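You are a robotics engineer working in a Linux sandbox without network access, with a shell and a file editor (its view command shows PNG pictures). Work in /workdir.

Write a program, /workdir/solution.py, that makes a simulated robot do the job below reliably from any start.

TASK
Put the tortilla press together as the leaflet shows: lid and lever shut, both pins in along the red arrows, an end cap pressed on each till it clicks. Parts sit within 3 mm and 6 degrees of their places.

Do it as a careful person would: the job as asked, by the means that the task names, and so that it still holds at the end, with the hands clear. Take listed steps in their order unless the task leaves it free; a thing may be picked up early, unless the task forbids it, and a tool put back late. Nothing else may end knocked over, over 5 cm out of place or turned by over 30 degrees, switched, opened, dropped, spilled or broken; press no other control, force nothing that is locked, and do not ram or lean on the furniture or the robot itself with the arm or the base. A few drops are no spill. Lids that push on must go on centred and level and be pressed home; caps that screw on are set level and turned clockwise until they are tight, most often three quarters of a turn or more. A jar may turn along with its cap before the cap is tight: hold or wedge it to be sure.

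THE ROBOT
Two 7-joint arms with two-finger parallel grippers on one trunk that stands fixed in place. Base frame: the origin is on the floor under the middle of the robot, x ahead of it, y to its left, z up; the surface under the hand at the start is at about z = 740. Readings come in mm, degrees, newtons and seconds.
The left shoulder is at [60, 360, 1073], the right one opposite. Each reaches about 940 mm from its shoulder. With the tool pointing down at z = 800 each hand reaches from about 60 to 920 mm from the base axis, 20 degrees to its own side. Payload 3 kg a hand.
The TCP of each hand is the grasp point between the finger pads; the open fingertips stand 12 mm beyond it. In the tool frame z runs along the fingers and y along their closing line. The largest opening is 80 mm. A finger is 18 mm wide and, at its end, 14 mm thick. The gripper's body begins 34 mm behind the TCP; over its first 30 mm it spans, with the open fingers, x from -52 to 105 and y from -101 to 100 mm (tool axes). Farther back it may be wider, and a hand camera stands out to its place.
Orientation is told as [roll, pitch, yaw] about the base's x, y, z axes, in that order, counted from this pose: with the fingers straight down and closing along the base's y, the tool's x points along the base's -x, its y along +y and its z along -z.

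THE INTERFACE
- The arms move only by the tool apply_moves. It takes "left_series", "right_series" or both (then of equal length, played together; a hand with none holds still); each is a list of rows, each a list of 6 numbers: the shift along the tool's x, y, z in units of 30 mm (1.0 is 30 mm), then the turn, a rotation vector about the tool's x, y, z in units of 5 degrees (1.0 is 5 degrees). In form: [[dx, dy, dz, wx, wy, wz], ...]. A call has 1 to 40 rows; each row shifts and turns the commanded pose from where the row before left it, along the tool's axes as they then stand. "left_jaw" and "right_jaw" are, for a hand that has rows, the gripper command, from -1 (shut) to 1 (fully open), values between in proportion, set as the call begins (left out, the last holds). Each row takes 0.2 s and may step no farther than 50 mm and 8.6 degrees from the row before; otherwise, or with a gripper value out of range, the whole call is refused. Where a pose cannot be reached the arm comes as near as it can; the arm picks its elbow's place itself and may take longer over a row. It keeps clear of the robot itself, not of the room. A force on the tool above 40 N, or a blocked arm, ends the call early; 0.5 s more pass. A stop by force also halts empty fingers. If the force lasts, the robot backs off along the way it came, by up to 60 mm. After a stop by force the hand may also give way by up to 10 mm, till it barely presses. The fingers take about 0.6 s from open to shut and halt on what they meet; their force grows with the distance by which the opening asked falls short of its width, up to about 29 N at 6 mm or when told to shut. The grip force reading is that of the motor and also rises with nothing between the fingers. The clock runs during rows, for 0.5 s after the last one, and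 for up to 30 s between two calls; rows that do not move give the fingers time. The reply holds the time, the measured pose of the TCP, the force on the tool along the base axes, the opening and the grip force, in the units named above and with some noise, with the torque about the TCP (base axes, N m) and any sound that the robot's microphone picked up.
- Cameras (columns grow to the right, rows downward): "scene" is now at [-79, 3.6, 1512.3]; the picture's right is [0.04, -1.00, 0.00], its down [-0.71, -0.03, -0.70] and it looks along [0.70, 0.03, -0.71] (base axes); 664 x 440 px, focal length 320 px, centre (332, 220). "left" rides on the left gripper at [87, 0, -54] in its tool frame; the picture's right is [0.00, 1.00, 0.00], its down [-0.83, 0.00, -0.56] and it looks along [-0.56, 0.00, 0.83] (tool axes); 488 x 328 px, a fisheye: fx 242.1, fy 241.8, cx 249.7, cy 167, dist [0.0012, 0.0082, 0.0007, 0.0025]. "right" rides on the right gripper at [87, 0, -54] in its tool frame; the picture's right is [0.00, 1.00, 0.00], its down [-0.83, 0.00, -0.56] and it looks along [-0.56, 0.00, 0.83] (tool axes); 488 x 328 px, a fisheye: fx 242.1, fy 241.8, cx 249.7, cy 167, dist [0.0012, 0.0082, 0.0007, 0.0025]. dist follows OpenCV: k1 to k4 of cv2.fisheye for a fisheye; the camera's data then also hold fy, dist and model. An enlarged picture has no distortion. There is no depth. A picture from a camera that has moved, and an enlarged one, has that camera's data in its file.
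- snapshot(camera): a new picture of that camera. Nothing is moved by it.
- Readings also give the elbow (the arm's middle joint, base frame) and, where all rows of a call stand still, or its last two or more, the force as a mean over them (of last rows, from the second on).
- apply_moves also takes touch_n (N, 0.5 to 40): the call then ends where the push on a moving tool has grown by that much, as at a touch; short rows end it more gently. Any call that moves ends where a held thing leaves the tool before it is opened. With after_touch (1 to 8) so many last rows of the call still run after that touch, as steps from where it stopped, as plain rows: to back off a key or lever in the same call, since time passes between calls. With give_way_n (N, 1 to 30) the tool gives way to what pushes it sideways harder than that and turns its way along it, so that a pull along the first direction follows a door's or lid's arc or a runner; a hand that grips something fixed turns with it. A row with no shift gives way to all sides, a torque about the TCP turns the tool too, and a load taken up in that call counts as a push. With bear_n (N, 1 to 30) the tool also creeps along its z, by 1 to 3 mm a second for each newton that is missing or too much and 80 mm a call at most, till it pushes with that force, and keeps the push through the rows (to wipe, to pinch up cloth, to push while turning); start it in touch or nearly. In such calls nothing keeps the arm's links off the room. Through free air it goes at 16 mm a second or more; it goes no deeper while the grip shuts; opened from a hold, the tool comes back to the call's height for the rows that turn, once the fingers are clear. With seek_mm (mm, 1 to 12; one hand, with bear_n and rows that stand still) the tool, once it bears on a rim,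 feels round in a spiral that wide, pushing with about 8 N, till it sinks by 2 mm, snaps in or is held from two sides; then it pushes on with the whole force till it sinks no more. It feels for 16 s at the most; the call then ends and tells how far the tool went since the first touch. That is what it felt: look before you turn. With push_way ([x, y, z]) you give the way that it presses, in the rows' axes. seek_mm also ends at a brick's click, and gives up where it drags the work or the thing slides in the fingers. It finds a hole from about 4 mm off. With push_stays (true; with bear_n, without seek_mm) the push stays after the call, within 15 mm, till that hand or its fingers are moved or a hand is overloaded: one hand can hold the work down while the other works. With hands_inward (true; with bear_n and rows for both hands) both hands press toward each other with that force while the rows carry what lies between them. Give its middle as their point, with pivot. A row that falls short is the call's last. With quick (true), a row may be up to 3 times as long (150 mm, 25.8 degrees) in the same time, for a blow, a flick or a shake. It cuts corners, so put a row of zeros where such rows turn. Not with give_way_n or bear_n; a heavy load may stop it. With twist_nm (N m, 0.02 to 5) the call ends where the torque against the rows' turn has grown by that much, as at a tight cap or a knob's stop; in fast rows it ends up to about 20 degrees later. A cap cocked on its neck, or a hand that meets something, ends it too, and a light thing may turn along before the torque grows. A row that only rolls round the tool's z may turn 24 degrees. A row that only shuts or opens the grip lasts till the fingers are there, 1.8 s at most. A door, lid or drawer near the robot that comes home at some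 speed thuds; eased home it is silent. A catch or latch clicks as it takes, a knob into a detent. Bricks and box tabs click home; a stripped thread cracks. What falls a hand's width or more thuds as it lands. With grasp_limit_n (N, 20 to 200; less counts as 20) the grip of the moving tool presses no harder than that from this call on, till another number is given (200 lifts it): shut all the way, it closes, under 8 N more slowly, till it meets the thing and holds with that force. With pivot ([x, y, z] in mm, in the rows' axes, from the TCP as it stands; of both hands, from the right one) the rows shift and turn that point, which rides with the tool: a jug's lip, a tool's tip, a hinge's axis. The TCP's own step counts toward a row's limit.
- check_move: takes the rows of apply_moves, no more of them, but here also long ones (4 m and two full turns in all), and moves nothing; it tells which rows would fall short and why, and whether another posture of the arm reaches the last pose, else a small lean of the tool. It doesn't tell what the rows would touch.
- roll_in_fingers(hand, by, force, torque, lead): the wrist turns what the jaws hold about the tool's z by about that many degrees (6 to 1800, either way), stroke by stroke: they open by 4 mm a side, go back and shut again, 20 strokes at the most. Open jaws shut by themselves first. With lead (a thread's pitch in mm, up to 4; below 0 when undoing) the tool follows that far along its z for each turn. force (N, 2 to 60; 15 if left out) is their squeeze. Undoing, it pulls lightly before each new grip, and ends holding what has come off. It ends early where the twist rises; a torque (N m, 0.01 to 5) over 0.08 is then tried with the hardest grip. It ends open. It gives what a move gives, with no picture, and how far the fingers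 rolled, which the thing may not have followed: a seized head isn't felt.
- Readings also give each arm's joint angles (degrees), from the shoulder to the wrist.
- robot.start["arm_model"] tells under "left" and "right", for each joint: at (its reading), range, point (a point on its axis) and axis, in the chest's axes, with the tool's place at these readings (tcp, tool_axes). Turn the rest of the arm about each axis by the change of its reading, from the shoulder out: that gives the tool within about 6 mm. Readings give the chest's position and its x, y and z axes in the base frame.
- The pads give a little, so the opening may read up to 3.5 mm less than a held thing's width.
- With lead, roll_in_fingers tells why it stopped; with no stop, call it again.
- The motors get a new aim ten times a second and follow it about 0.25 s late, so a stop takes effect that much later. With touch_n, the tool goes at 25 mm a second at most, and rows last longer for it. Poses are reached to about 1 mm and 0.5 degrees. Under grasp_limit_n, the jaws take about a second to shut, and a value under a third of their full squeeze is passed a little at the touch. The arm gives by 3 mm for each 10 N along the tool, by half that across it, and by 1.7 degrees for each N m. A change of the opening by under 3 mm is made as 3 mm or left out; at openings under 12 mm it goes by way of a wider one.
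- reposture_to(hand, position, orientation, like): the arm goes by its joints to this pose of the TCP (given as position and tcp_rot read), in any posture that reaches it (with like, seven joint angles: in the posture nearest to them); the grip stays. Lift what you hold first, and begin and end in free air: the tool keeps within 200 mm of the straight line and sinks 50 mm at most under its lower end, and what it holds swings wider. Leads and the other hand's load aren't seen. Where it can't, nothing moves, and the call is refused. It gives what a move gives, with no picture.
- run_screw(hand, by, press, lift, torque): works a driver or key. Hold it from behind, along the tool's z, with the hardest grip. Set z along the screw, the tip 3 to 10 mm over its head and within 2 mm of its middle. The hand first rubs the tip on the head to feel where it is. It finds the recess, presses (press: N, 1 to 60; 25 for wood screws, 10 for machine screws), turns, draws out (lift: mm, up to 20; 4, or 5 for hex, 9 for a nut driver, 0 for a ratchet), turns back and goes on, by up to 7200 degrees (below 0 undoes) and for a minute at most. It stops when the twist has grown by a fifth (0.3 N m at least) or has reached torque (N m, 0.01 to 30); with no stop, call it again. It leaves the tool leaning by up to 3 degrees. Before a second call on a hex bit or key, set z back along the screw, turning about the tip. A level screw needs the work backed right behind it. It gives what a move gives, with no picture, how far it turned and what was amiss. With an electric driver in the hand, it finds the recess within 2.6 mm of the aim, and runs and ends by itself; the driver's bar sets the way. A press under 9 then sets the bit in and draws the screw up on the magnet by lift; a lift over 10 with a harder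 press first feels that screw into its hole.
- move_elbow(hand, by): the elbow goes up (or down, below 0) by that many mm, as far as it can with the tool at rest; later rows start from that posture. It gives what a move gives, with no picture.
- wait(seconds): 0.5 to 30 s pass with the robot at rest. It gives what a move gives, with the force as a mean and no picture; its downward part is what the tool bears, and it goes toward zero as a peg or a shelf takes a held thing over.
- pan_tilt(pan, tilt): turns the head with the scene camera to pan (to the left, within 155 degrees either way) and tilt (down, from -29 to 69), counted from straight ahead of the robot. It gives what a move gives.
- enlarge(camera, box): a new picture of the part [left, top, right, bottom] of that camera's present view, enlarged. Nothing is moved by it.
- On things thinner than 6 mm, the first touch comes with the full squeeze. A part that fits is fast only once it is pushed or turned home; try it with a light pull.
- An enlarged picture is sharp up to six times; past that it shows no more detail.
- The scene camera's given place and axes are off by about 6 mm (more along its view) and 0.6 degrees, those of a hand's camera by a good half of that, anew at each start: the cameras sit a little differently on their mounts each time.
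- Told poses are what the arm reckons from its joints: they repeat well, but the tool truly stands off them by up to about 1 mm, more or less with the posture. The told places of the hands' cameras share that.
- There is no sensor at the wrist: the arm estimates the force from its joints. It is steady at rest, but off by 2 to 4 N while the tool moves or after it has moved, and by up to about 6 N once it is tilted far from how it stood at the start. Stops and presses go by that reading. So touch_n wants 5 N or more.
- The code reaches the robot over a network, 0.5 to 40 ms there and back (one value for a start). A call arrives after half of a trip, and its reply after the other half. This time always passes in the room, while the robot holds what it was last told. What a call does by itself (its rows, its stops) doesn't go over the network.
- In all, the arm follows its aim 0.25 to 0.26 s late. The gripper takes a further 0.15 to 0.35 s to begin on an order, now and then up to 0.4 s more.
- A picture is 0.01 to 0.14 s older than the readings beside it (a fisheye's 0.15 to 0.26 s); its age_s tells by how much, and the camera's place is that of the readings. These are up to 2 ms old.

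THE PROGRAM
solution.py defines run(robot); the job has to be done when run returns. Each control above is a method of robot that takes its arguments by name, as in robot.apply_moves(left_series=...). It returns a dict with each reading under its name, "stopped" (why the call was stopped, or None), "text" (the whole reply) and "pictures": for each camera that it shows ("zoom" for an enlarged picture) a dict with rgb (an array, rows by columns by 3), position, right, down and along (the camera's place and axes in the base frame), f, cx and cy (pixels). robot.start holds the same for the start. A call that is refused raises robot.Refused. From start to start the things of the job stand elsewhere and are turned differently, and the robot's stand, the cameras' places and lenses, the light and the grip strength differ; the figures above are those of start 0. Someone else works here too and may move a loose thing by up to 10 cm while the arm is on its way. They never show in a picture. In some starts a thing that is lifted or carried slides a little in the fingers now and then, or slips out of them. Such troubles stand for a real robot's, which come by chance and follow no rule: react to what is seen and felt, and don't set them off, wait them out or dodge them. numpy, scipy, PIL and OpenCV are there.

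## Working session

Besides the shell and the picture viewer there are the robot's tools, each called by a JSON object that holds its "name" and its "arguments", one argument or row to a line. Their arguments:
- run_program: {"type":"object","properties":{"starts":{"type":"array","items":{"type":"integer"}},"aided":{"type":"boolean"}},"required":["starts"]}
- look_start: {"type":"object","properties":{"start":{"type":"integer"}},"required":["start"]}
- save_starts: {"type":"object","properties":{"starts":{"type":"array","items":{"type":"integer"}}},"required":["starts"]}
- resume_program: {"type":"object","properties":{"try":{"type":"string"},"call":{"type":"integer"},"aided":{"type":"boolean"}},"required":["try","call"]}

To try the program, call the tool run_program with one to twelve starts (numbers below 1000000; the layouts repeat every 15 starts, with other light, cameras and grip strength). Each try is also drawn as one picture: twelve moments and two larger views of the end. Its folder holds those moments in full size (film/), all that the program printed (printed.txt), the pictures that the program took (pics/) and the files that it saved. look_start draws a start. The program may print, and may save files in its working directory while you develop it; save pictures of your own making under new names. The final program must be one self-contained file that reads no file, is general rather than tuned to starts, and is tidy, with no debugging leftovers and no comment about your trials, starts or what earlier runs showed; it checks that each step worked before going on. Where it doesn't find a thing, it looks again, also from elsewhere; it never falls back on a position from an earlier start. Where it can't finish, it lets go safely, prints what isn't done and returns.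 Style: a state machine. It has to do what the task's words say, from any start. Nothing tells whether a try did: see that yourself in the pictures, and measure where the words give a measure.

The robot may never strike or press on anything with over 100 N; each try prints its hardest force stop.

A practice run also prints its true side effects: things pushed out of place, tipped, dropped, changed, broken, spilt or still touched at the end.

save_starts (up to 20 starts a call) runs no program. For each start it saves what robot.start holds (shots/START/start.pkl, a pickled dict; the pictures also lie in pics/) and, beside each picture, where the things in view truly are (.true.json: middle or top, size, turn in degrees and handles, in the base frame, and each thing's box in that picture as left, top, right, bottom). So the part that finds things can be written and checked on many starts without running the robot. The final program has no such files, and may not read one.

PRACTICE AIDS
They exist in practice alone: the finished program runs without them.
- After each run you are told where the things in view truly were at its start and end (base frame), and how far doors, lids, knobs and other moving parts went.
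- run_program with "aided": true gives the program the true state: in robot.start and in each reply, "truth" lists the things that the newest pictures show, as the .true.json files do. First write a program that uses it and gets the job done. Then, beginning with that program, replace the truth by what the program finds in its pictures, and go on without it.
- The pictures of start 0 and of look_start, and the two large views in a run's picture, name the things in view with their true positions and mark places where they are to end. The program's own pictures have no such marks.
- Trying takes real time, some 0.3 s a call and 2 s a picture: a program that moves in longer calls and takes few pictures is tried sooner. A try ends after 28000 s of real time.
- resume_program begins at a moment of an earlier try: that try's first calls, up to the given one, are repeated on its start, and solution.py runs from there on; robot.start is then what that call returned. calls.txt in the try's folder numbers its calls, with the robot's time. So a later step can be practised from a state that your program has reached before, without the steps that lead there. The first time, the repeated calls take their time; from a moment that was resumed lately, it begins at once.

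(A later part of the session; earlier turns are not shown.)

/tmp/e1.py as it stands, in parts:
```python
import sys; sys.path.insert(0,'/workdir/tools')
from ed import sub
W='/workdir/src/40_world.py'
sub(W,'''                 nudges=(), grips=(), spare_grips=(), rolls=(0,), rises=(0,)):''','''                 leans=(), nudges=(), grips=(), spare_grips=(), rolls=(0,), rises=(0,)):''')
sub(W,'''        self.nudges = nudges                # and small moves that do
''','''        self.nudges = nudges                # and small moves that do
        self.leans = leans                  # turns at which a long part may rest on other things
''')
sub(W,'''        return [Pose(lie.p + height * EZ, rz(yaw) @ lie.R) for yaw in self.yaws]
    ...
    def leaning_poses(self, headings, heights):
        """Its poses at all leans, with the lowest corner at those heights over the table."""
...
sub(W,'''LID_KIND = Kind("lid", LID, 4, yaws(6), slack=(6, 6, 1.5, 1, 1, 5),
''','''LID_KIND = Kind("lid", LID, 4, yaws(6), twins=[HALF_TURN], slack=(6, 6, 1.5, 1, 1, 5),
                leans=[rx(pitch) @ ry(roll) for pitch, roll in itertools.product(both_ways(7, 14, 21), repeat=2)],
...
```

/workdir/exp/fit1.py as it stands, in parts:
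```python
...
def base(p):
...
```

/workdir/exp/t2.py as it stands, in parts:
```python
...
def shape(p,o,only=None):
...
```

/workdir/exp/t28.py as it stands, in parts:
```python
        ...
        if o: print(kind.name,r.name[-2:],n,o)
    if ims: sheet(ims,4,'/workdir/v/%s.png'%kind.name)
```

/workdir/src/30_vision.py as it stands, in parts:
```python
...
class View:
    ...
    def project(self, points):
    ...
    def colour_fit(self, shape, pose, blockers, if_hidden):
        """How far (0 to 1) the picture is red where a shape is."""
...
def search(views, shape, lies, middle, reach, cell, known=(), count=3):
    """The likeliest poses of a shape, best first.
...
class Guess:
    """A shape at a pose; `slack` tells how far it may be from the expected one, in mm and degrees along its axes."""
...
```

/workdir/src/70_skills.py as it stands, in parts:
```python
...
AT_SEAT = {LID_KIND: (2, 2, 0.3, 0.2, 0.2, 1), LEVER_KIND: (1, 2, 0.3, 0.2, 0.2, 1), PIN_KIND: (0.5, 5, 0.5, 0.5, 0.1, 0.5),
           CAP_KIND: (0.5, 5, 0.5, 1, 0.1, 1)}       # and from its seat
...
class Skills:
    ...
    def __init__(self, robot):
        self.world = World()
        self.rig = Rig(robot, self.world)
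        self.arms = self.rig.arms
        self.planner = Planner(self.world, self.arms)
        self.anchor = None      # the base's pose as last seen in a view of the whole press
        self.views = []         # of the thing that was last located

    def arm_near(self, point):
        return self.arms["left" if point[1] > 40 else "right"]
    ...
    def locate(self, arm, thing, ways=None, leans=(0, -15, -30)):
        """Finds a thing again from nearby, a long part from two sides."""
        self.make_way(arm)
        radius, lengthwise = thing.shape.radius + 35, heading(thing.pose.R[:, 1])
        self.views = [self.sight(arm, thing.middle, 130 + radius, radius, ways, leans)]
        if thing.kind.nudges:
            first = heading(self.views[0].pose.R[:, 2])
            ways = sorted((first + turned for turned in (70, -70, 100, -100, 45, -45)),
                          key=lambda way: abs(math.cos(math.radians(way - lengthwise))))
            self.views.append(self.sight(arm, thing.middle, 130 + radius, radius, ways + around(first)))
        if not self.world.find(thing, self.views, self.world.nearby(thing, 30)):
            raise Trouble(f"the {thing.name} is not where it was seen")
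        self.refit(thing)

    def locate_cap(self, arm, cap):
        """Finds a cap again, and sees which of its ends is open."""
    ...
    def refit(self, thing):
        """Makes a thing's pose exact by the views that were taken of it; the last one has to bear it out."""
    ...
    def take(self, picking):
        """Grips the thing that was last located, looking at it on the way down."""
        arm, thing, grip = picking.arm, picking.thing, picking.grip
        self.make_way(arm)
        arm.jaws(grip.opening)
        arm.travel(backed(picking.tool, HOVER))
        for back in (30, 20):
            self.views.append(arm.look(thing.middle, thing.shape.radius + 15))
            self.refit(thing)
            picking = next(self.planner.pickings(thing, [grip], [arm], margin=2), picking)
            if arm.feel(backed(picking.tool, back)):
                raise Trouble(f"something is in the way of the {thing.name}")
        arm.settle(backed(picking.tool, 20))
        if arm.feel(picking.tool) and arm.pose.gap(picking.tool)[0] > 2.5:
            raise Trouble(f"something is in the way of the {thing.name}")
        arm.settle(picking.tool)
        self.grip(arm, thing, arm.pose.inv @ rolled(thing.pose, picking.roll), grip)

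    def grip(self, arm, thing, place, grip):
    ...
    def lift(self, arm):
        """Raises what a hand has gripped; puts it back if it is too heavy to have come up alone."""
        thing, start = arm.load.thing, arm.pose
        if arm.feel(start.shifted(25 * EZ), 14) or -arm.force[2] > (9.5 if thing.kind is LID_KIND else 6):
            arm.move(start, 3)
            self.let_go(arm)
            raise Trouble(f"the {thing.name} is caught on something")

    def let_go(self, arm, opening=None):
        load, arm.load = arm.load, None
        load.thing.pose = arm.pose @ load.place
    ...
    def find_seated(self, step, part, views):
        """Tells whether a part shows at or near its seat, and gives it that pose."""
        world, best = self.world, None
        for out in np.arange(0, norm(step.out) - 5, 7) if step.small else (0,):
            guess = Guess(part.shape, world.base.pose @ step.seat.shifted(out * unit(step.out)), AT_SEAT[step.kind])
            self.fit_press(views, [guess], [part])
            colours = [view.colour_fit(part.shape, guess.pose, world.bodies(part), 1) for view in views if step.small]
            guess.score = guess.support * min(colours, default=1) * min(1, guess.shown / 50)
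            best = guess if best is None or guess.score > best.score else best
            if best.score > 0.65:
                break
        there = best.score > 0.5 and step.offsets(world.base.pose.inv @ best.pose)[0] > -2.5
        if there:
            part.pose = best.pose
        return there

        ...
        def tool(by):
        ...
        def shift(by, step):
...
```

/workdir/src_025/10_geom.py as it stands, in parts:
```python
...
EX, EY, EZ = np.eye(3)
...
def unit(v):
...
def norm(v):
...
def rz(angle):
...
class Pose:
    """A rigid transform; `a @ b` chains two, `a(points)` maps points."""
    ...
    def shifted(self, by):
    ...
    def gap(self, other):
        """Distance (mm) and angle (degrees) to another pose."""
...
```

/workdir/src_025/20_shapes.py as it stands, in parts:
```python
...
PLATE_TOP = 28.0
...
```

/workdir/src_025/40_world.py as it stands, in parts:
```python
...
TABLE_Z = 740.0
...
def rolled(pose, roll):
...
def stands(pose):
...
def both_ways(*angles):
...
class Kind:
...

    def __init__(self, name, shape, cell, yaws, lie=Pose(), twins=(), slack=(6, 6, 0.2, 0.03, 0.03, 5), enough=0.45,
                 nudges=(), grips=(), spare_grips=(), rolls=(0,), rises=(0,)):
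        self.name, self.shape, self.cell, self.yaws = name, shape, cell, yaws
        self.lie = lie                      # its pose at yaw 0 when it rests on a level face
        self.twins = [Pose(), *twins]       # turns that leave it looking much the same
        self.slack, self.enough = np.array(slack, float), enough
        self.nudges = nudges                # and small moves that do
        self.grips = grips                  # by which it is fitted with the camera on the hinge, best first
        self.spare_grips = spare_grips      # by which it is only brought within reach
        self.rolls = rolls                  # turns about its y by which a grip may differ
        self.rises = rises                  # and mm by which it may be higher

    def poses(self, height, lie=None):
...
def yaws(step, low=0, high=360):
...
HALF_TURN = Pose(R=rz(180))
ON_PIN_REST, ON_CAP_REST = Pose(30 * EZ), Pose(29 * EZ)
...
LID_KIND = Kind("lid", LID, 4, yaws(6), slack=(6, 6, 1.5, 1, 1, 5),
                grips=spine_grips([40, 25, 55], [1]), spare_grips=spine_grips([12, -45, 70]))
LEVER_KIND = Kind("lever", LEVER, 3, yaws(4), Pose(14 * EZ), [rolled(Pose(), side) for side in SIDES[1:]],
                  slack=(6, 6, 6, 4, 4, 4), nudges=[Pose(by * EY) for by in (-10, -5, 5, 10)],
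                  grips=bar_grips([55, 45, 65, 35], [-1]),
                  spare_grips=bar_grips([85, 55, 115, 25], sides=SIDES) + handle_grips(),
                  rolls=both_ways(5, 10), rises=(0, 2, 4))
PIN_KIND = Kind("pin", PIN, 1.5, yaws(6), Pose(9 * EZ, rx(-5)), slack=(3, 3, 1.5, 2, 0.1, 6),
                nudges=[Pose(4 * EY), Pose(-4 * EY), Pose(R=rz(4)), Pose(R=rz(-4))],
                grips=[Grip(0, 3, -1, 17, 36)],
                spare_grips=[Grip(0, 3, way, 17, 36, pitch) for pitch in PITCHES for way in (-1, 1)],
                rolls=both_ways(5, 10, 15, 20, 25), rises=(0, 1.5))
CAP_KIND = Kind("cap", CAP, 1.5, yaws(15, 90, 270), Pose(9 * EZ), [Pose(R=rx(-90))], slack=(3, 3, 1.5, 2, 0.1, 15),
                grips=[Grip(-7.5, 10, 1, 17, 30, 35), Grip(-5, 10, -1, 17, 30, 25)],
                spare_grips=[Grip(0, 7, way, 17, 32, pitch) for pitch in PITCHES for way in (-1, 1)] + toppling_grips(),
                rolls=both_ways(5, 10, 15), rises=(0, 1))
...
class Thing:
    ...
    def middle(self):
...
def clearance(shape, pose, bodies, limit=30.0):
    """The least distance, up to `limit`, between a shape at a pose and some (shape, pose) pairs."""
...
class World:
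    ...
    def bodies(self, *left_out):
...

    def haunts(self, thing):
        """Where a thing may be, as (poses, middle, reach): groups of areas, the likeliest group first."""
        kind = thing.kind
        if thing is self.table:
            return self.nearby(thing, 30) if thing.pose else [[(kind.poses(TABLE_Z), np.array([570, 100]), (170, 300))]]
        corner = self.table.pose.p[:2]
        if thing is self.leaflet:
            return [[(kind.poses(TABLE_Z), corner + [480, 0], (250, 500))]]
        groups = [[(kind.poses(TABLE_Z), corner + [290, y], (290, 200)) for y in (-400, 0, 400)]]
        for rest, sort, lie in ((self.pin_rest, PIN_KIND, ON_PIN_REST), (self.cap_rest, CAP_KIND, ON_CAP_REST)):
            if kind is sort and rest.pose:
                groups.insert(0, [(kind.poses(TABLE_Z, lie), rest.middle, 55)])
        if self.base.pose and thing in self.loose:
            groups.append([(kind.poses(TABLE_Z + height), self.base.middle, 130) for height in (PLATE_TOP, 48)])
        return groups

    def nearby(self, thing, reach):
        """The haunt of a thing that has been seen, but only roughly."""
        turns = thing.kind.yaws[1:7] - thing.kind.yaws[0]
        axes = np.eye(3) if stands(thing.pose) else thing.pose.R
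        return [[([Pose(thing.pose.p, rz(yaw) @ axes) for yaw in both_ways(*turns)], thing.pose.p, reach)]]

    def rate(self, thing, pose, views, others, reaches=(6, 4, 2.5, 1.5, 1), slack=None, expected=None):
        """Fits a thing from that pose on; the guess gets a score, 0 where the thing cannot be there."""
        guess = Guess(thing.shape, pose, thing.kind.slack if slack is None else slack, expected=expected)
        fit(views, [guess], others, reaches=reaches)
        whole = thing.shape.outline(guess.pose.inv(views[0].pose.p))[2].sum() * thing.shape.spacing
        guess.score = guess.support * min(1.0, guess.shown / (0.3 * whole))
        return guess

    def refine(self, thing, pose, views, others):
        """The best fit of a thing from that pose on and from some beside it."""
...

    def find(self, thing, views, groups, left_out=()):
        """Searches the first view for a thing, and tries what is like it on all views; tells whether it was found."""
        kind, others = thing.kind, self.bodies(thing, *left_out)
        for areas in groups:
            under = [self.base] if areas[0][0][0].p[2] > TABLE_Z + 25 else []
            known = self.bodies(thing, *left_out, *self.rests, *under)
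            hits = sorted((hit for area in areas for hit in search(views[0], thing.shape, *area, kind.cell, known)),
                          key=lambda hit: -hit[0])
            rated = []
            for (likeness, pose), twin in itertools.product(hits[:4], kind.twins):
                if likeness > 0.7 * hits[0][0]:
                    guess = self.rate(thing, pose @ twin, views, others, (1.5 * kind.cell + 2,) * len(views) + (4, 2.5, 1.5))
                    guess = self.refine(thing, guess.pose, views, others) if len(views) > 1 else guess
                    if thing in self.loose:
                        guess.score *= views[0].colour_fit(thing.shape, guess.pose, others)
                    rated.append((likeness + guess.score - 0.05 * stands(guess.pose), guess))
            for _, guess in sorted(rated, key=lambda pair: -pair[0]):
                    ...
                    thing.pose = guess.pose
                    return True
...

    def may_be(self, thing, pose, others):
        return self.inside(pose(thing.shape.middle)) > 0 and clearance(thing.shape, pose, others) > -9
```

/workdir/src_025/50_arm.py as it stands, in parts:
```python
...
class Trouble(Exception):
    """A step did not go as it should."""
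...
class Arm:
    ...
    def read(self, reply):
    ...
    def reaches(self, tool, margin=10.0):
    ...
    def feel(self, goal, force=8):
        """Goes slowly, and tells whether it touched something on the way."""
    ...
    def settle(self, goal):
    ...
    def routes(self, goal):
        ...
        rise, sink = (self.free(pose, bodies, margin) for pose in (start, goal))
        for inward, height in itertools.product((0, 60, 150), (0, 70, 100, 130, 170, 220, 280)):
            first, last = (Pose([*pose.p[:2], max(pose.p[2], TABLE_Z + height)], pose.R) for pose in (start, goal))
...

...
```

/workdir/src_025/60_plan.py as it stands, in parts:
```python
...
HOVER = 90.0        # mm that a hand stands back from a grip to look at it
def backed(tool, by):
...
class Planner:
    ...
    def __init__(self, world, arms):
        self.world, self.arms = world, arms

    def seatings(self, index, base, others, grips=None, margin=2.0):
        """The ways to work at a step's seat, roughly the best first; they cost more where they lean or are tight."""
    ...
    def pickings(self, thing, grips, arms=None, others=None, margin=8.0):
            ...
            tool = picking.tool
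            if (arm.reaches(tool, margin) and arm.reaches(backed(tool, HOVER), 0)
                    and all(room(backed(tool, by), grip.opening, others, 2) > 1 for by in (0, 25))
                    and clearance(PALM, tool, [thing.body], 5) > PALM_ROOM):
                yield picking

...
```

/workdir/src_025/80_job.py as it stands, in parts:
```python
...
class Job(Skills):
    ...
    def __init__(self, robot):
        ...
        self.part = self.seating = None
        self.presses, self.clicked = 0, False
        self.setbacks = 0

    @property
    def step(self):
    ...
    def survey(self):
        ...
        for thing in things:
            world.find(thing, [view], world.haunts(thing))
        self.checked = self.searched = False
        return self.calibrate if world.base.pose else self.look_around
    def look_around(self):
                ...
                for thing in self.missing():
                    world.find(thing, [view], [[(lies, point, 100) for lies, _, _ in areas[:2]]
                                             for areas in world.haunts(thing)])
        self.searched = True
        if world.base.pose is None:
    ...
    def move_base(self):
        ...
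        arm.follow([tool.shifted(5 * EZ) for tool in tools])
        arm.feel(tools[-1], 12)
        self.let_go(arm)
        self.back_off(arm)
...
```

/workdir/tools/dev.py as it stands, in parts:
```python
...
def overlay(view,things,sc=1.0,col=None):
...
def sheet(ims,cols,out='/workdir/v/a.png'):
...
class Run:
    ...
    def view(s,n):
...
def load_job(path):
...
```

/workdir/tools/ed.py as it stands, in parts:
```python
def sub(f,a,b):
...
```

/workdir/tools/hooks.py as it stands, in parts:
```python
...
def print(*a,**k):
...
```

```bash
cd /workdir && sed -i "s#W='/workdir/src/40_world.py'#W='src/40_world.py'#" /tmp/e1.py && python3 /tmp/e1.py && python3 - <<'EOF'
s=open('/workdir/src/40_world.py').read()
a=s.index('    def haunts(self, thing):'); b=s.index('    def rate(self')
s=s[:a]+'''    def haunts(self, thing):
        """Where a thing may be, the likeliest first: pairs of its poses there and some areas as (middle, reach)."""
        kind = thing.kind
        if thing is self.table:
            return self.nearby(thing, 30) if thing.pose else [(kind.poses(TABLE_Z), [(np.array([570, 100]), (170, 300))])]
        corner = self.table.pose.p[:2]
        if thing is self.leaflet:
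            return [(kind.poses(TABLE_Z), [(corner + [480, 0], (250, 500))])]
        top = [(corner + [290, y], (290, 200)) for y in (-400, 0, 400)]
        haunts = [(kind.poses(TABLE_Z), top)]
        for rest, sort, lie in ((self.pin_rest, PIN_KIND, ON_PIN_REST), (self.cap_rest, CAP_KIND, ON_CAP_REST)):
            if kind is sort and rest.pose:
                haunts.insert(0, (kind.poses(TABLE_Z, lie), [(rest.middle, 55)]))
        if self.base.pose and thing in self.loose:
            haunts.append((kind.poses(TABLE_Z + PLATE_TOP) + kind.poses(TABLE_Z + 48), [(self.base.middle, 130)]))
        if kind.leans:
            haunts.append((kind.leaning_poses(yaws(6), (0, 28)), top))
        return haunts

    def nearby(self, thing, reach):
        """The haunts of a thing that has been seen, but only roughly."""
        kind, pose = thing.kind, thing.pose
        turns = np.array(both_ways(*(kind.yaws[1:7] - kind.yaws[0])))
        axes = np.eye(3) if stands(pose) else pose.R
        haunts = [([Pose(pose.p, rz(yaw) @ axes) for yaw in turns], [(pose.p, reach)])]
        if kind.leans:
            haunts.append((kind.leaning_poses(pose.yaw + turns, range(0, 49, 6)), [(pose.p, 2 * reach)]))
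        return haunts

'''+s[b:]
a=s.index('    def find(self'); b=s.index('    def may_be(')
s=s[:a]+'''    def sighting(self, thing, views, lies, areas, left_out, doubts):
        """The best fit of a thing in one haunt, if it is good enough."""
        kind, others, heights = thing.kind, self.bodies(thing, *left_out), [lie.p[2] for lie in lies]
        known = self.bodies(thing, *left_out, *self.rests, self.base if max(heights) > TABLE_Z + 25 else None)
        searched = views if np.ptp(heights) else views[:1]
        hits = sorted((hit for area in areas for hit in search(searched, thing.shape, lies, *area, kind.cell, known)),
                      key=lambda hit: -hit[0])
        rated = []
        for (alike, pose), twin in itertools.product(hits[:4], kind.twins):
            if alike > 0.7 * hits[0][0]:
                guess = self.rate(thing, pose @ twin, views, others, (1.5 * kind.cell + 2,) * len(views) + (4, 2.5, 1.5))
                guess = self.refine(thing, guess.pose, views, others) if len(views) > 1 else guess
                if thing in self.loose:
                    guess.score *= views[0].colour_fit(thing.shape, guess.pose, others, 0.5)
                guess.score -= 0.15 * sum(sort is kind and guess.pose.gap(place)[0] < 15 for sort, place in doubts)
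                rated.append((alike + guess.score - 0.05 * stands(guess.pose), guess))
        return next((guess for _, guess in sorted(rated, key=lambda pair: -pair[0])
                     if guess.score > kind.enough and (thing is self.table or self.may_be(thing, guess.pose, others))), None)

    def find(self, thing, views, haunts, left_out=(), doubts=()):
        """Searches for a thing till it is sure of it, and tells whether it was found.

        `doubts` lists the (kind, pose) of earlier finds that a closer look did not bear out.
        """
        best = None
        for lies, areas in haunts:
            guess = self.sighting(thing, views, lies, areas, left_out, doubts)
            if guess and (best is None or guess.score > best.score):
                best = guess
            if best and best.score > thing.kind.sure:
                break
        if best:
            thing.pose = best.pose
        return best is not None

'''+s[b:]
s=s.replace('''slack=(6, 6, 0.2, 0.03, 0.03, 5), enough=0.45,
''','''slack=(6, 6, 0.2, 0.03, 0.03, 5), enough=0.45,
                 sure=0.0,''').replace('sure=0.0,                 leans','sure=0.0, leans')
s=s.replace('''        self.slack, self.enough = np.array(slack, float), enough
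        self.nudges = nudges                # and small moves that do
''','''        self.nudges = nudges                # and small moves that do
        self.slack = np.array(slack, float)
        self.enough, self.sure = enough, sure       # scores from which a find counts, and from which it ends the search
''')
s=s.replace('twins=[HALF_TURN], slack=(6, 6, 1.5, 1, 1, 5),','twins=[HALF_TURN], slack=(6, 6, 1.5, 1, 1, 5), sure=0.72,')
s=s.replace('slack=(6, 6, 6, 4, 4, 4), nudges','slack=(6, 6, 6, 4, 4, 4), sure=0.66, nudges')
open('/workdir/src/40_world.py','w').write(s)
EOF
cat > /tmp/e2.py <<'EOF'
import sys; sys.path.insert(0,'/workdir/tools')
from ed import sub
S='src/70_skills.py'; J='src/80_job.py'; P='src/60_plan.py'; A='src/50_arm.py'
sub(S,'''        self.views = []         # of the thing that was last located
''','''        self.views = []         # of the thing that was last located
        self.doubts = []        # (kind, pose) of finds that a closer look did not bear out
''')
sub(S,'''        if thing.kind.nudges:
''','''        if thing.kind in (LID_KIND, LEVER_KIND, PIN_KIND):
''')
sub(S,'''        if not self.world.find(thing, self.views, self.world.nearby(thing, 30)):
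            raise Trouble(f"the {thing.name} is not where it was seen")
        self.refit(thing)
''','''        if not self.world.find(thing, self.views, self.world.nearby(thing, 30)):
            self.doubts.append((thing.kind, thing.pose))
            raise Trouble(f"the {thing.name} is not where it was seen")
        self.refit(thing)
''')
sub(J,'''            world.find(thing, [view], world.haunts(thing))
''','''            world.find(thing, [view], world.haunts(thing), doubts=self.doubts if thing in world.loose else ())
''')
sub(J,'''                    world.find(thing, [view], [[(lies, point, 100) for lies, _, _ in areas[:2]]
                                             for areas in world.haunts(thing)])
''','''                    world.find(thing, [view], [(lies, [(point, 100)]) for lies, _ in world.haunts(thing)])
''')
EOF
python3 /tmp/e2.py; ls runs/025_start43/states runs/025_start46/states runs/025_start53/states runs/025_start50/states runs/025_start48/states runs/025_start51/states; cat exp/t32.py | head -40
```

```text
runs/025_start43/states:
0_survey.pkl
10_calibrate.pkl
112_fetch.pkl
112_plan.pkl
136_set_down.pkl
139_recover.pkl
139_survey.pkl
148_calibrate.pkl
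148_resume.pkl
151_check.pkl
151_plan.pkl
157_fetch.pkl
157_plan.pkl
179_insert_pin.pkl
208_push_pin.pkl
221_check.pkl
227_fetch.pkl
227_plan.pkl
247_put_cap.pkl
290_check.pkl
297_fetch.pkl
297_plan.pkl
326_set_down.pkl
330_recover.pkl
330_survey.pkl
339_calibrate.pkl
339_resume.pkl
343_fetch.pkl
343_plan.pkl
351_recover.pkl
351_survey.pkl
360_calibrate.pkl
360_resume.pkl
363_fetch.pkl
363_plan.pkl
371_recover.pkl
371_survey.pkl
380_calibrate.pkl
380_resume.pkl
383_fetch.pkl
383_plan.pkl
391_recover.pkl
391_survey.pkl
400_calibrate.pkl
400_resume.pkl
403_fetch.pkl
403_plan.pkl
411_recover.pkl
411_survey.pkl
420_calibrate.pkl
420_resume.pkl
423_fetch.pkl
423_plan.pkl
431_recover.pkl
431_survey.pkl
440_calibrate.pkl
440_resume.pkl
443_fetch.pkl
443_plan.pkl
451_recover.pkl
451_survey.pkl
45_survey.pkl
460_calibrate.pkl
460_resume.pkl
463_fetch.pkl
463_plan.pkl
471_recover.pkl
471_survey.pkl
480_calibrate.pkl
480_resume.pkl
483_fetch.pkl
483_plan.pkl
491_recover.pkl
491_survey.pkl
500_calibrate.pkl
500_resume.pkl
503_fetch.pkl
503_plan.pkl
511_recover.pkl
511_survey.pkl
520_calibrate.pkl
520_resume.pkl
523_fetch.pkl
523_plan.pkl
531_finish.pkl
54_calibrate.pkl
54_resume.pkl
57_move_base.pkl
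57_plan.pkl
83_fetch.pkl
83_plan.pkl
88_ferry.pkl

runs/025_start46/states:
0_survey.pkl
109_set_down.pkl
10_calibrate.pkl
112_recover.pkl
112_survey.pkl
121_calibrate.pkl
121_resume.pkl
124_check.pkl
124_plan.pkl
130_fetch.pkl
130_plan.pkl
153_set_down.pkl
178_check.pkl
184_fetch.pkl
184_plan.pkl
210_insert_pin.pkl
233_push_pin.pkl
246_check.pkl
252_fetch.pkl
252_plan.pkl
275_put_cap.pkl
319_check.pkl
326_move_base.pkl
326_plan.pkl
352_fetch.pkl
352_plan.pkl
362_ferry.pkl
387_fetch.pkl
387_plan.pkl
414_set_down.pkl
418_recover.pkl
418_survey.pkl
427_calibrate.pkl
427_resume.pkl
430_check.pkl
430_plan.pkl
437_fetch.pkl
437_plan.pkl
447_recover.pkl
447_survey.pkl
456_calibrate.pkl
456_resume.pkl
459_check.pkl
459_plan.pkl
45_survey.pkl
466_fetch.pkl
466_plan.pkl
477_recover.pkl
477_survey.pkl
486_calibrate.pkl
486_resume.pkl
489_check.pkl
489_plan.pkl
496_fetch.pkl
496_plan.pkl
506_recover.pkl
506_survey.pkl
515_calibrate.pkl
515_resume.pkl
518_check.pkl
518_plan.pkl
525_fetch.pkl
525_plan.pkl
535_recover.pkl
535_survey.pkl
544_calibrate.pkl
544_resume.pkl
547_check.pkl
547_plan.pkl
54_calibrate.pkl
54_resume.pkl
554_finish.pkl
57_move_base.pkl
57_plan.pkl
84_fetch.pkl
84_plan.pkl

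runs/025_start48/states:
0_survey.pkl
105_calibrate.pkl
105_resume.pkl
108_fetch.pkl
108_plan.pkl
10_calibrate.pkl
132_set_down.pkl
136_recover.pkl
136_survey.pkl
145_calibrate.pkl
145_resume.pkl
148_fetch.pkl
148_plan.pkl
153_recover.pkl
153_survey.pkl
162_calibrate.pkl
162_resume.pkl
165_fetch.pkl
165_plan.pkl
170_recover.pkl
170_survey.pkl
179_calibrate.pkl
179_resume.pkl
182_fetch.pkl
182_plan.pkl
187_recover.pkl
187_survey.pkl
196_calibrate.pkl
196_resume.pkl
199_fetch.pkl
199_plan.pkl
204_recover.pkl
204_survey.pkl
213_calibrate.pkl
213_resume.pkl
216_fetch.pkl
216_plan.pkl
221_recover.pkl
221_survey.pkl
230_calibrate.pkl
230_resume.pkl
233_fetch.pkl
233_plan.pkl
238_recover.pkl
238_survey.pkl
247_calibrate.pkl
247_resume.pkl
250_fetch.pkl
250_plan.pkl
255_recover.pkl
255_survey.pkl
264_calibrate.pkl
264_resume.pkl
267_fetch.pkl
267_plan.pkl
272_recover.pkl
272_survey.pkl
281_calibrate.pkl
281_resume.pkl
284_look_around.pkl
284_plan.pkl
287_calibrate.pkl
287_resume.pkl
290_fetch.pkl
290_plan.pkl
295_recover.pkl
295_survey.pkl
304_calibrate.pkl
304_resume.pkl
307_look_around.pkl
307_plan.pkl
316_calibrate.pkl
316_resume.pkl
319_fetch.pkl
319_plan.pkl
324_recover.pkl
324_survey.pkl
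333_calibrate.pkl
333_resume.pkl
336_check.pkl
336_plan.pkl
342_finish.pkl
45_survey.pkl
54_calibrate.pkl
54_resume.pkl
57_move_base.pkl
57_plan.pkl
82_fetch.pkl
82_plan.pkl
94_recover.pkl
96_survey.pkl

runs/025_start50/states:
0_survey.pkl
107_set_down.pkl
10_calibrate.pkl
110_recover.pkl
110_survey.pkl
119_calibrate.pkl
119_resume.pkl
122_check.pkl
122_plan.pkl
128_look_around.pkl
128_plan.pkl
134_calibrate.pkl
134_resume.pkl
137_fetch.pkl
137_plan.pkl
142_recover.pkl
142_survey.pkl
151_calibrate.pkl
151_resume.pkl
154_check.pkl
154_plan.pkl
160_look_around.pkl
160_plan.pkl
166_calibrate.pkl
166_resume.pkl
169_fetch.pkl
169_plan.pkl
174_recover.pkl
174_survey.pkl
183_calibrate.pkl
183_resume.pkl
186_check.pkl
186_plan.pkl
192_look_around.pkl
192_plan.pkl
198_calibrate.pkl
198_resume.pkl
201_fetch.pkl
201_plan.pkl
206_recover.pkl
206_survey.pkl
215_calibrate.pkl
215_resume.pkl
218_check.pkl
218_plan.pkl
224_look_around.pkl
224_plan.pkl
230_calibrate.pkl
230_resume.pkl
233_fetch.pkl
233_plan.pkl
238_recover.pkl
238_survey.pkl
247_calibrate.pkl
247_resume.pkl
250_check.pkl
250_plan.pkl
256_look_around.pkl
256_plan.pkl
262_calibrate.pkl
262_resume.pkl
265_fetch.pkl
265_plan.pkl
270_recover.pkl
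270_survey.pkl
279_calibrate.pkl
279_resume.pkl
282_check.pkl
282_plan.pkl
288_look_around.pkl
288_plan.pkl
294_calibrate.pkl
294_resume.pkl
297_fetch.pkl
297_plan.pkl
302_finish.pkl
45_survey.pkl
54_calibrate.pkl
54_resume.pkl
57_move_base.pkl
57_plan.pkl
83_fetch.pkl
83_plan.pkl

runs/025_start51/states:
0_survey.pkl
104_set_down.pkl
107_recover.pkl
107_survey.pkl
10_calibrate.pkl
116_calibrate.pkl
116_resume.pkl
119_check.pkl
119_plan.pkl
125_look_around.pkl
125_plan.pkl
128_calibrate.pkl
128_resume.pkl
131_fetch.pkl
131_plan.pkl
136_recover.pkl
136_survey.pkl
145_calibrate.pkl
145_resume.pkl
148_check.pkl
148_plan.pkl
154_look_around.pkl
154_plan.pkl
157_calibrate.pkl
157_resume.pkl
160_fetch.pkl
160_plan.pkl
165_recover.pkl
165_survey.pkl
174_calibrate.pkl
174_resume.pkl
177_check.pkl
177_plan.pkl
183_look_around.pkl
183_plan.pkl
186_calibrate.pkl
186_resume.pkl
189_fetch.pkl
189_plan.pkl
194_recover.pkl
194_survey.pkl
203_calibrate.pkl
203_resume.pkl
206_check.pkl
206_plan.pkl
212_look_around.pkl
212_plan.pkl
215_calibrate.pkl
215_resume.pkl
218_fetch.pkl
218_plan.pkl
223_recover.pkl
223_survey.pkl
232_calibrate.pkl
232_resume.pkl
235_check.pkl
235_plan.pkl
241_look_around.pkl
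241_plan.pkl
244_calibrate.pkl
244_resume.pkl
247_fetch.pkl
247_plan.pkl
252_recover.pkl
252_survey.pkl
261_calibrate.pkl
261_resume.pkl
264_check.pkl
264_plan.pkl
270_look_around.pkl
270_plan.pkl
273_calibrate.pkl
273_resume.pkl
276_fetch.pkl
276_plan.pkl
281_finish.pkl
45_survey.pkl
54_calibrate.pkl
54_resume.pkl
57_move_base.pkl
57_plan.pkl
82_fetch.pkl
82_plan.pkl

runs/025_start53/states:
0_survey.pkl
106_set_down.pkl
109_recover.pkl
10_calibrate.pkl
110_survey.pkl
119_calibrate.pkl
119_resume.pkl
122_fetch.pkl
122_plan.pkl
146_set_down.pkl
161_check.pkl
167_fetch.pkl
167_plan.pkl
193_insert_pin.pkl
222_push_pin.pkl
235_check.pkl
241_fetch.pkl
241_plan.pkl
264_put_cap.pkl
308_check.pkl
315_fetch.pkl
315_plan.pkl
326_ferry.pkl
350_fetch.pkl
350_plan.pkl
377_set_down.pkl
380_recover.pkl
380_survey.pkl
389_calibrate.pkl
389_resume.pkl
393_check.pkl
393_plan.pkl
400_fetch.pkl
400_plan.pkl
410_recover.pkl
410_survey.pkl
419_calibrate.pkl
419_resume.pkl
422_check.pkl
422_plan.pkl
429_fetch.pkl
429_plan.pkl
439_recover.pkl
439_survey.pkl
448_calibrate.pkl
448_resume.pkl
451_check.pkl
451_plan.pkl
458_fetch.pkl
458_plan.pkl
45_survey.pkl
468_recover.pkl
468_survey.pkl
477_calibrate.pkl
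477_resume.pkl
480_check.pkl
480_plan.pkl
487_fetch.pkl
487_plan.pkl
498_recover.pkl
498_survey.pkl
507_calibrate.pkl
507_resume.pkl
510_check.pkl
510_plan.pkl
517_fetch.pkl
517_plan.pkl
528_finish.pkl
54_calibrate.pkl
54_resume.pkl
57_move_base.pkl
57_plan.pkl
82_fetch.pkl
82_plan.pkl
exec(open('tools/dev.py').read())
import re
S={}
for d in sorted(glob.glob('runs/02[45]_start*')):
    r=Run(d[5:]); L=r.V[1]['last']
    for k,l in L.items(): S.setdefault(k,[]).append(max(x[0] for x in l))
for k,l in S.items(): print(k,np.percentile(l,[0,10,50,100]).round(2))
```

```bash
cd /workdir && cat > exp/t40.py <<'EOF'
exec(open('tools/dev.py').read())
cases=[('43','339_resume',60,(63,64),'lever'),('46','427_resume',72,(77,78),'lever'),('53','389_resume',67,(72,73),'lever'),('50','119_resume',25,(33,),'lid'),('51','116_resume',25,(32,),'lid')]
ims=[]
for s,st,sv,cl,name in cases:
    if len(sys.argv)>1 and s not in sys.argv[1:]: continue
    r=Run('025_start'+s); j=load_job('025_start%s/states/%s.pkl'%(s,st)); w=j.world
    v=r.view(sv); assert v.rgb.shape[1]>700,(s,v.rgb.shape)
    th=next(t for t in w.loose if t.name==name); old=th.pose; th.pose=None
    small=[t for t in w.things if t.kind in (PIN_KIND,CAP_KIND) or t in w.rests]; keep=[t.pose for t in small]
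    for t in small: t.pose=None
    t0=time.time()
    for lies,areas in w.haunts(th):
        g=w.sighting(th,[v],lies,areas,(),()); print(s,'survey',len(lies),g and (round(g.score,2),g.pose),round(time.time()-t0))
    ok=w.find(th,[v],w.haunts(th)); print(' ->',th.pose,'old',old)
    for t,p in zip(small,keep): t.pose=p
    if not ok: continue
    im=overlay(v,[th.body]); u=v.project(th.middle[None])[0].astype(int); x0,y0=max(0,u[0]-244),max(0,u[1]-200); ims.append(im[y0:y0+400,x0:x0+488])
    vs=[r.view(n) for n in cl]; t0=time.time()
    for lies,areas in w.nearby(th,30):
        g=w.sighting(th,vs,lies,areas,(),()); print(s,'close',len(lies),g and (round(g.score,2),g.pose),round(time.time()-t0))
    w.find(th,vs,w.nearby(th,30))
    ims+=[overlay(x,[th.body]) for x in (vs*2)[:2]]
sheet([cv2.resize(i,None,fx=.75,fy=.75,interpolation=cv2.INTER_AREA) for i in ims],3,'v/%s.png'%os.environ.get('O','a'))
EOF
export OMP_NUM_THREADS=1; (O=a python3 exp/t40.py 43 46 53 > /tmp/a.txt 2>&1 &  O=b python3 exp/t40.py 50 51 > /tmp/b.txt 2>&1; wait); cat /tmp/a.txt /tmp/b.txt
```

```text
43 survey 90 None 1
43 survey 180 (np.float64(0.73), (514.6, 94.4, 799.2 | 2.6, 16.9, -101.9)) 1
43 survey 5280 (np.float64(0.61), (542.0, 94.4, 781.8 | 170.6, -20.7, 78.5)) 16
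 -> (514.6, 94.4, 799.2 | 2.6, 16.9, -101.9) old (514.6, 94.4, 799.2 | 2.6, 16.9, -101.9)
43 close 13 (np.float64(0.48), (527.6, 102.7, 799.1 | 4.8, 16.5, -102.6)) 2
43 close 5148 (np.float64(0.74), (533.1, 96.3, 775.0 | 5.0, -2.4, -104.3)) 9
46 survey 90 None 1
46 survey 180 None 1
46 survey 5280 (np.float64(0.82), (658.2, -131.3, 749.6 | 34.6, -70.1, -65.4)) 15
 -> (658.2, -131.3, 749.6 | 34.6, -70.1, -65.4) old (564.6, 79.5, 784.6 | 178.7, -81.5, 71.3)
46 close 13 (np.float64(0.79), (651.7, -131.1, 753.9 | 32.0, -72.3, -65.1)) 1
46 close 5148 (np.float64(0.79), (651.7, -131.1, 753.9 | 32.0, -72.3, -65.2)) 9
53 survey 90 None 1
53 survey 180 None 1
53 survey 5280 (np.float64(0.73), (587.0, -64.4, 761.8 | -20.5, -83.7, -75.0)) 16
 -> (587.0, -64.4, 761.8 | -20.5, -83.7, -75.0) old (533.6, 114.1, 784.2 | -179.4, -1.8, 82.0)
53 close 13 None 1
53 close 5148 None 9
50 survey 60 None 1
50 survey 120 None 1
50 survey 5880 (np.float64(0.81), (738.1, 164.0, 755.8 | -11.3, 5.6, -10.2)) 15
 -> (738.1, 164.0, 755.8 | -11.3, 5.6, -10.2) old None
50 close 13 (np.float64(0.72), (735.6, 162.6, 757.7 | -11.9, 5.4, -10.7)) 0
50 close 5733 (np.float64(0.72), (735.6, 162.6, 757.8 | -11.8, 5.5, -10.6)) 4
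51 survey 60 None 0
51 survey 120 None 1
51 survey 5880 (np.float64(0.78), (780.6, 187.7, 759.0 | -14.0, 1.2, -24.5)) 14
 -> (780.6, 187.7, 759.0 | -14.0, 1.2, -24.5) old None
51 close 13 (np.float64(0.73), (780.1, 188.3, 760.1 | -14.2, 1.0, -24.9)) 0
51 close 5733 (np.float64(0.73), (780.1, 188.3, 760.1 | -14.3, 1.0, -24.9)) 3
```

```bash
cd /workdir && python3 -c "
import cv2,numpy as np
a,b=cv2.imread('v/a.png'),cv2.imread('v/b.png'); w=max(a.shape[1],b.shape[1])
cv2.imwrite('v/c.png',np.vstack([cv2.copyMakeBorder(x,0,0,0,w-x.shape[1],0) for x in (a,b)]))"
```

```text
(no output)
```

View /workdir/v/c.png

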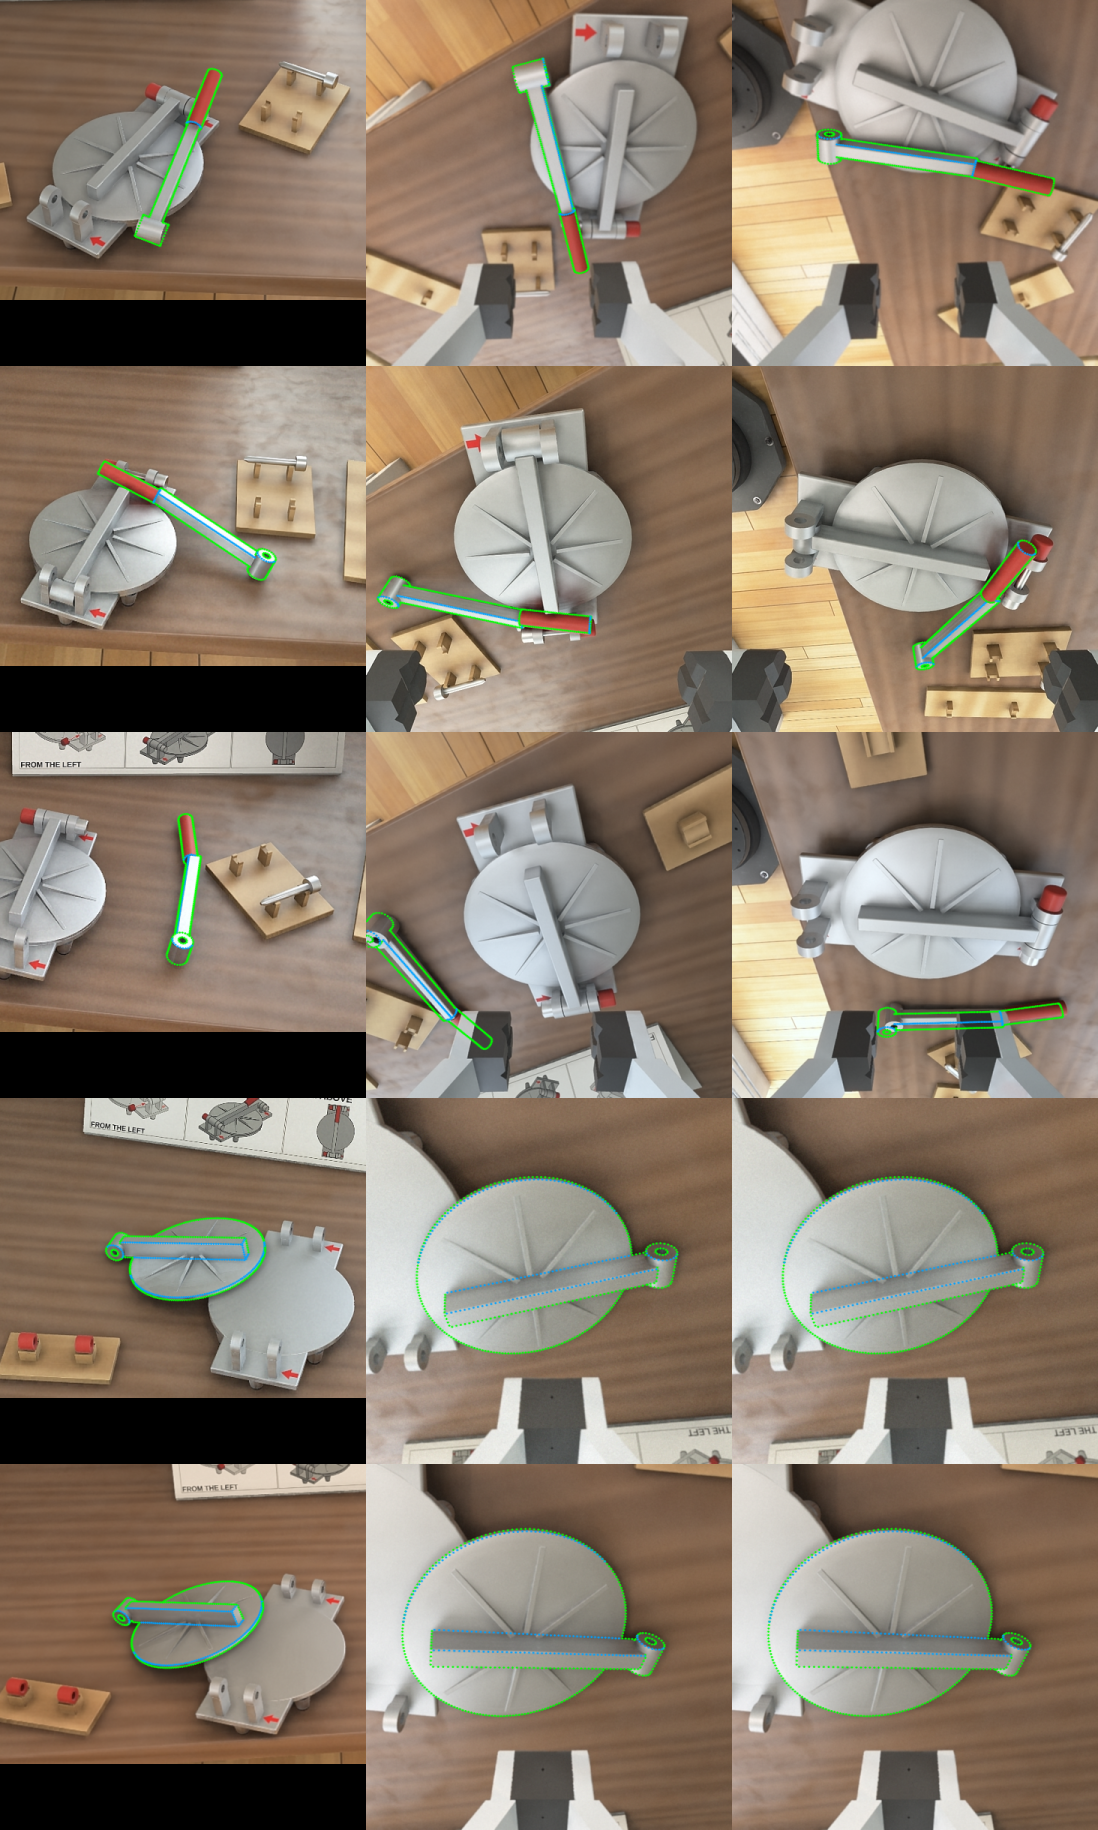

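```bash
cd /workdir && cat > /tmp/e3.py <<'EOF'
import sys; sys.path.insert(0,'/workdir/tools')
from ed import sub
S='src/70_skills.py'; J='src/80_job.py'; P='src/60_plan.py'; A='src/50_arm.py'; W='src/40_world.py'
sub(S,'''        world, best = self.world, None
        for out in np.arange(0, norm(step.out) - 5, 7) if step.small else (0,):
            guess = Guess(part.shape, world.base.pose @ step.seat.shifted(out * unit(step.out)), AT_SEAT[step.kind])
''','''        world, best = self.world, None
        outs = [step.seat.shifted(out * unit(step.out)) for out in np.arange(0, norm(step.out) - 5, 7)]
        for start in outs if step.small else [step.seat @ twin for twin in step.kind.twins[::-1]]:
            guess = Guess(part.shape, world.base.pose @ start, AT_SEAT[step.kind])
''')
sub(S,'''            if best.score > 0.65:
''','''            if step.small and best.score > 0.65:
''')
sub(S,'''            raise Trouble(f"the {thing.name} is not where it was seen")
        self.refit(thing)
''','''            raise Trouble(f"the {thing.name} is not where it was seen")
        self.refit(thing)
        for rest in self.world.rests:
            if rest.pose and thing is not self.world.base and clearance(*rest.body, [thing.body]) < 25:
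                self.world.find(rest, self.views, self.world.nearby(rest, 9))
''')
sub(S,'''            if arm.feel(backed(picking.tool, back)):
                raise Trouble(f"something is in the way of the {thing.name}")
        arm.settle(backed(picking.tool, 20))
        if arm.feel(picking.tool) and arm.pose.gap(picking.tool)[0] > 2.5:
            raise Trouble(f"something is in the way of the {thing.name}")
        arm.settle(picking.tool)
        self.grip(arm, thing, arm.pose.inv @ rolled(thing.pose, picking.roll), grip)
''','''            self.approach(picking, back)
        self.approach(picking, 0)
        self.grip(arm, thing, arm.pose.inv @ rolled(thing.pose, picking.roll), grip)

    def approach(self, picking, back):
        arm, goal = picking.arm, backed(picking.tool, back)
        if arm.feel(goal) and arm.pose.gap(goal)[0] > 2.5:
            self.planner.blocked.append(picking.tool)
            raise Trouble(f"something is in the way of the {picking.thing.name}")
        arm.settle(goal)
''')
sub(P,'''        self.world, self.arms = world, arms
''','''        self.world, self.arms = world, arms
        self.blocked = []       # tool poses on the way to which a hand has met something
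''')
sub(P,'''            if (arm.reaches(tool, margin) and arm.reaches(backed(tool, HOVER), 0)
''','''            if (arm.reaches(tool, margin) and arm.reaches(backed(tool, HOVER), 0)
                    and not any(max(tool.gap(pose)) < 8 for pose in self.blocked)
''')
sub(J,'''        self.presses, self.clicked = 0, False
        return self.plan
''','''        self.presses, self.clicked = 0, False
        self.doubts, self.planner.blocked = [], []
        return self.plan
''')
sub(S,'''            self.let_go(arm)
        if arm.pose.p[2] < TABLE_Z + 110:
''','''            self.let_go(arm)
        if arm.load:
            arm.load.thing.pose = None
        if arm.pose.p[2] < TABLE_Z + 110:
''')
sub(A,'(0, 70, 100, 130, 170, 220, 280)','(0, 70, 100, 130, 170, 220, 280, 350)')
sub(J,'''        arm.feel(tools[-1], 12)
''','''        arm.shift(-5 * EZ, 1, touch_n=12)
''')
EOF
python3 /tmp/e3.py; W=150 tools/lg.sh 25 44 "in the way" 14 1 | head -40; W=150 tools/lg.sh 25 45 "MOVE_BASE" 0 16 | head -40
```

```text
 fit v[60, 61, 62] LEVER 0.81 1736mm d(4.6,0.9)
 fit v[60, 61, 62] LEVER 0.69 1720mm d(2.1,1.0)
 fit v[62] LEVER 0.91 525mm d(0.4,0.3)
 at lever (679.7, -144.6, 754.9 | 0.5, 1.2, -151.4) truth-est [ 0.3 -2. -0.8]
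 feel right (705.1, -193.0, 792.3 | 178.8, 0.5, 118.6) e [ 0.3 0.2 -0.4] F [0.89 1.24 1.93]
 fit v[60, 61, 62, 63] LEVER 0.82 2255mm d(0.2,0.4)
 fit v[60, 61, 62, 63] LEVER 0.68 2245mm d(1.3,1.7)
 fit v[60, 61, 62, 63] LEVER 0.82 2255mm d(4.9,0.4)
 fit v[60, 61, 62, 63] LEVER 0.72 2245mm d(0.9,1.0)
 fit v[60, 61, 62, 63] LEVER 0.71 2249mm d(3.3,0.4)
 fit v[63] LEVER 0.89 513mm d(0.4,0.3)
 at lever (679.6, -144.7, 755.1 | 0.6, 0.9, -151.4) truth-est [ 0.4 -1.9 -1.1]
 feel right (705.4, -193.0, 782.7 | 179.1, 0.5, 118.6) e [-0.3 -0.2 -0.2] F [0.52 1.8 0.54]
 feel right (705.8, -193.0, 762.7 | 179.1, 0.5, 118.6) touch e [ 0.3 0.3 11.1] F [0.1 0. 3.1]
>> Setback: something is in the way of the lever.
RECOVER done 3 call 370 MB 203
--
 fit v[68, 69, 70] LEVER 0.80 1734mm d(4.2,0.8)
 fit v[68, 69, 70] LEVER 0.68 1728mm d(1.9,0.6)
 fit v[70] LEVER 0.91 525mm d(0.4,0.3)
 at lever (680.0, -144.5, 755.2 | 0.4, 1.0, -151.5) truth-est [ 1. -2.1 -0.9]
 feel right (705.7, -192.9, 792.6 | 179.0, 0.4, 118.5) e [ 0.5 -0.7 0.5] F [1.52 1.76 0.15]
 fit v[68, 69, 70, 71] LEVER 0.82 2255mm d(0.3,0.4)
 fit v[68, 69, 70, 71] LEVER 0.69 2249mm d(1.9,1.7)
 fit v[68, 69, 70, 71] LEVER 0.82 2255mm d(4.7,0.4)
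 fit v[68, 69, 70, 71] LEVER 0.73 2257mm d(1.3,1.1)
 fit v[68, 69, 70, 71] LEVER 0.71 2243mm d(2.8,0.2)
 fit v[71] LEVER 0.90 521mm d(0.3,0.2)
 at lever (679.9, -144.4, 755.3 | 0.4, 0.6, -151.4) truth-est [ 1.1 -2.2 -1. ]
 feel right (705.8, -192.7, 782.7 | 179.4, 0.4, 118.5) e [-0.5 0.2 -0.3] F [ 0.98 0.86 -0.36]
 feel right (706.1, -192.7, 762.7 | 179.4, 0.4, 118.5) touch e [ 0.2 0.6 11. ] F [0.8 0.9 0.8]
>> Setback: something is in the way of the lever.
RECOVER done 3 call 407 MB 207
--
 fit v[76, 77, 78] LEVER 0.75 1736mm d(2.7,0.5)
 fit v[76, 77, 78] LEVER 0.69 1736mm d(2.3,0.4)
 fit v[78] LEVER 0.91 525mm d(0.4,0.3)
 at lever (683.0, -143.1, 754.8 | 0.5, 0.7, -151.7) truth-est [ 0.4 -2.2 -0.6]
 feel right (708.5, -191.5, 792.3 | 179.3, 0.5, 118.3) e [ 0.8 -0. -1.2] F [0.6 0.28 0.51]
 fit v[76, 77, 78, 79] LEVER 0.83 2255mm d(0.2,0.5)
MOVE_BASE done 0 call 57 MB 184
 travel left (677.3, 54.7, 895.2 | 180.0, 0.0, 16.3) e [-0.9 -0.1 1. ]
 fit v[17] BASE 0.77 842mm d(1.8,0.1)
 fit v[17] BASE 0.77 842mm d(0.0,0.0)
 press (774.6, 84.1, 739.8 | -0.0, -0.0, -73.8) truth-est [-0.6 -0.8 0.2]
 feel left (678.2, 56.1, 835.8 | 180.0, 0.0, 16.2) e [-0.2 -1. 0.1] F [ 0.36 -0.01 0.91]
 fit v[18] BASE 0.76 836mm d(0.4,0.0)
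 fit v[18] BASE 0.76 836mm d(0.2,0.0)
 press (774.1, 84.0, 739.8 | -0.0, -0.0, -73.7) truth-est [-0.1 -0.7 0.2]
 feel left (677.8, 55.9, 825.9 | 180.0, 0.0, 16.3) e [-0.3 0.1 -0.1] F [ 0.78 -0.17 0.46]
 feel left (677.7, 55.9, 805.9 | 180.0, 0.0, 16.3) e [ 0.2 0. -0.4] F [0.64 0.21 0.74]
 feel left (566.7, 76.7, 805.7 | 179.9, -0.4, -9.6) touch e [-1.4 0.3 2.1] F [-3.13 3.03 2.64]
 ! {'stops so far': '1, the hardest at 40 N'}
 ! {'stops so far': '1, the hardest at 40 N'}
 ! {'stops so far': '1, the hardest at 40 N'}
 ! {'stops so far': '1, the hardest at 40 N'}
 travel left (597.3, 93.7, 962.7 | 180.0, 0.0, 153.6) e [ 0.1 -0.9 -0.7]
```

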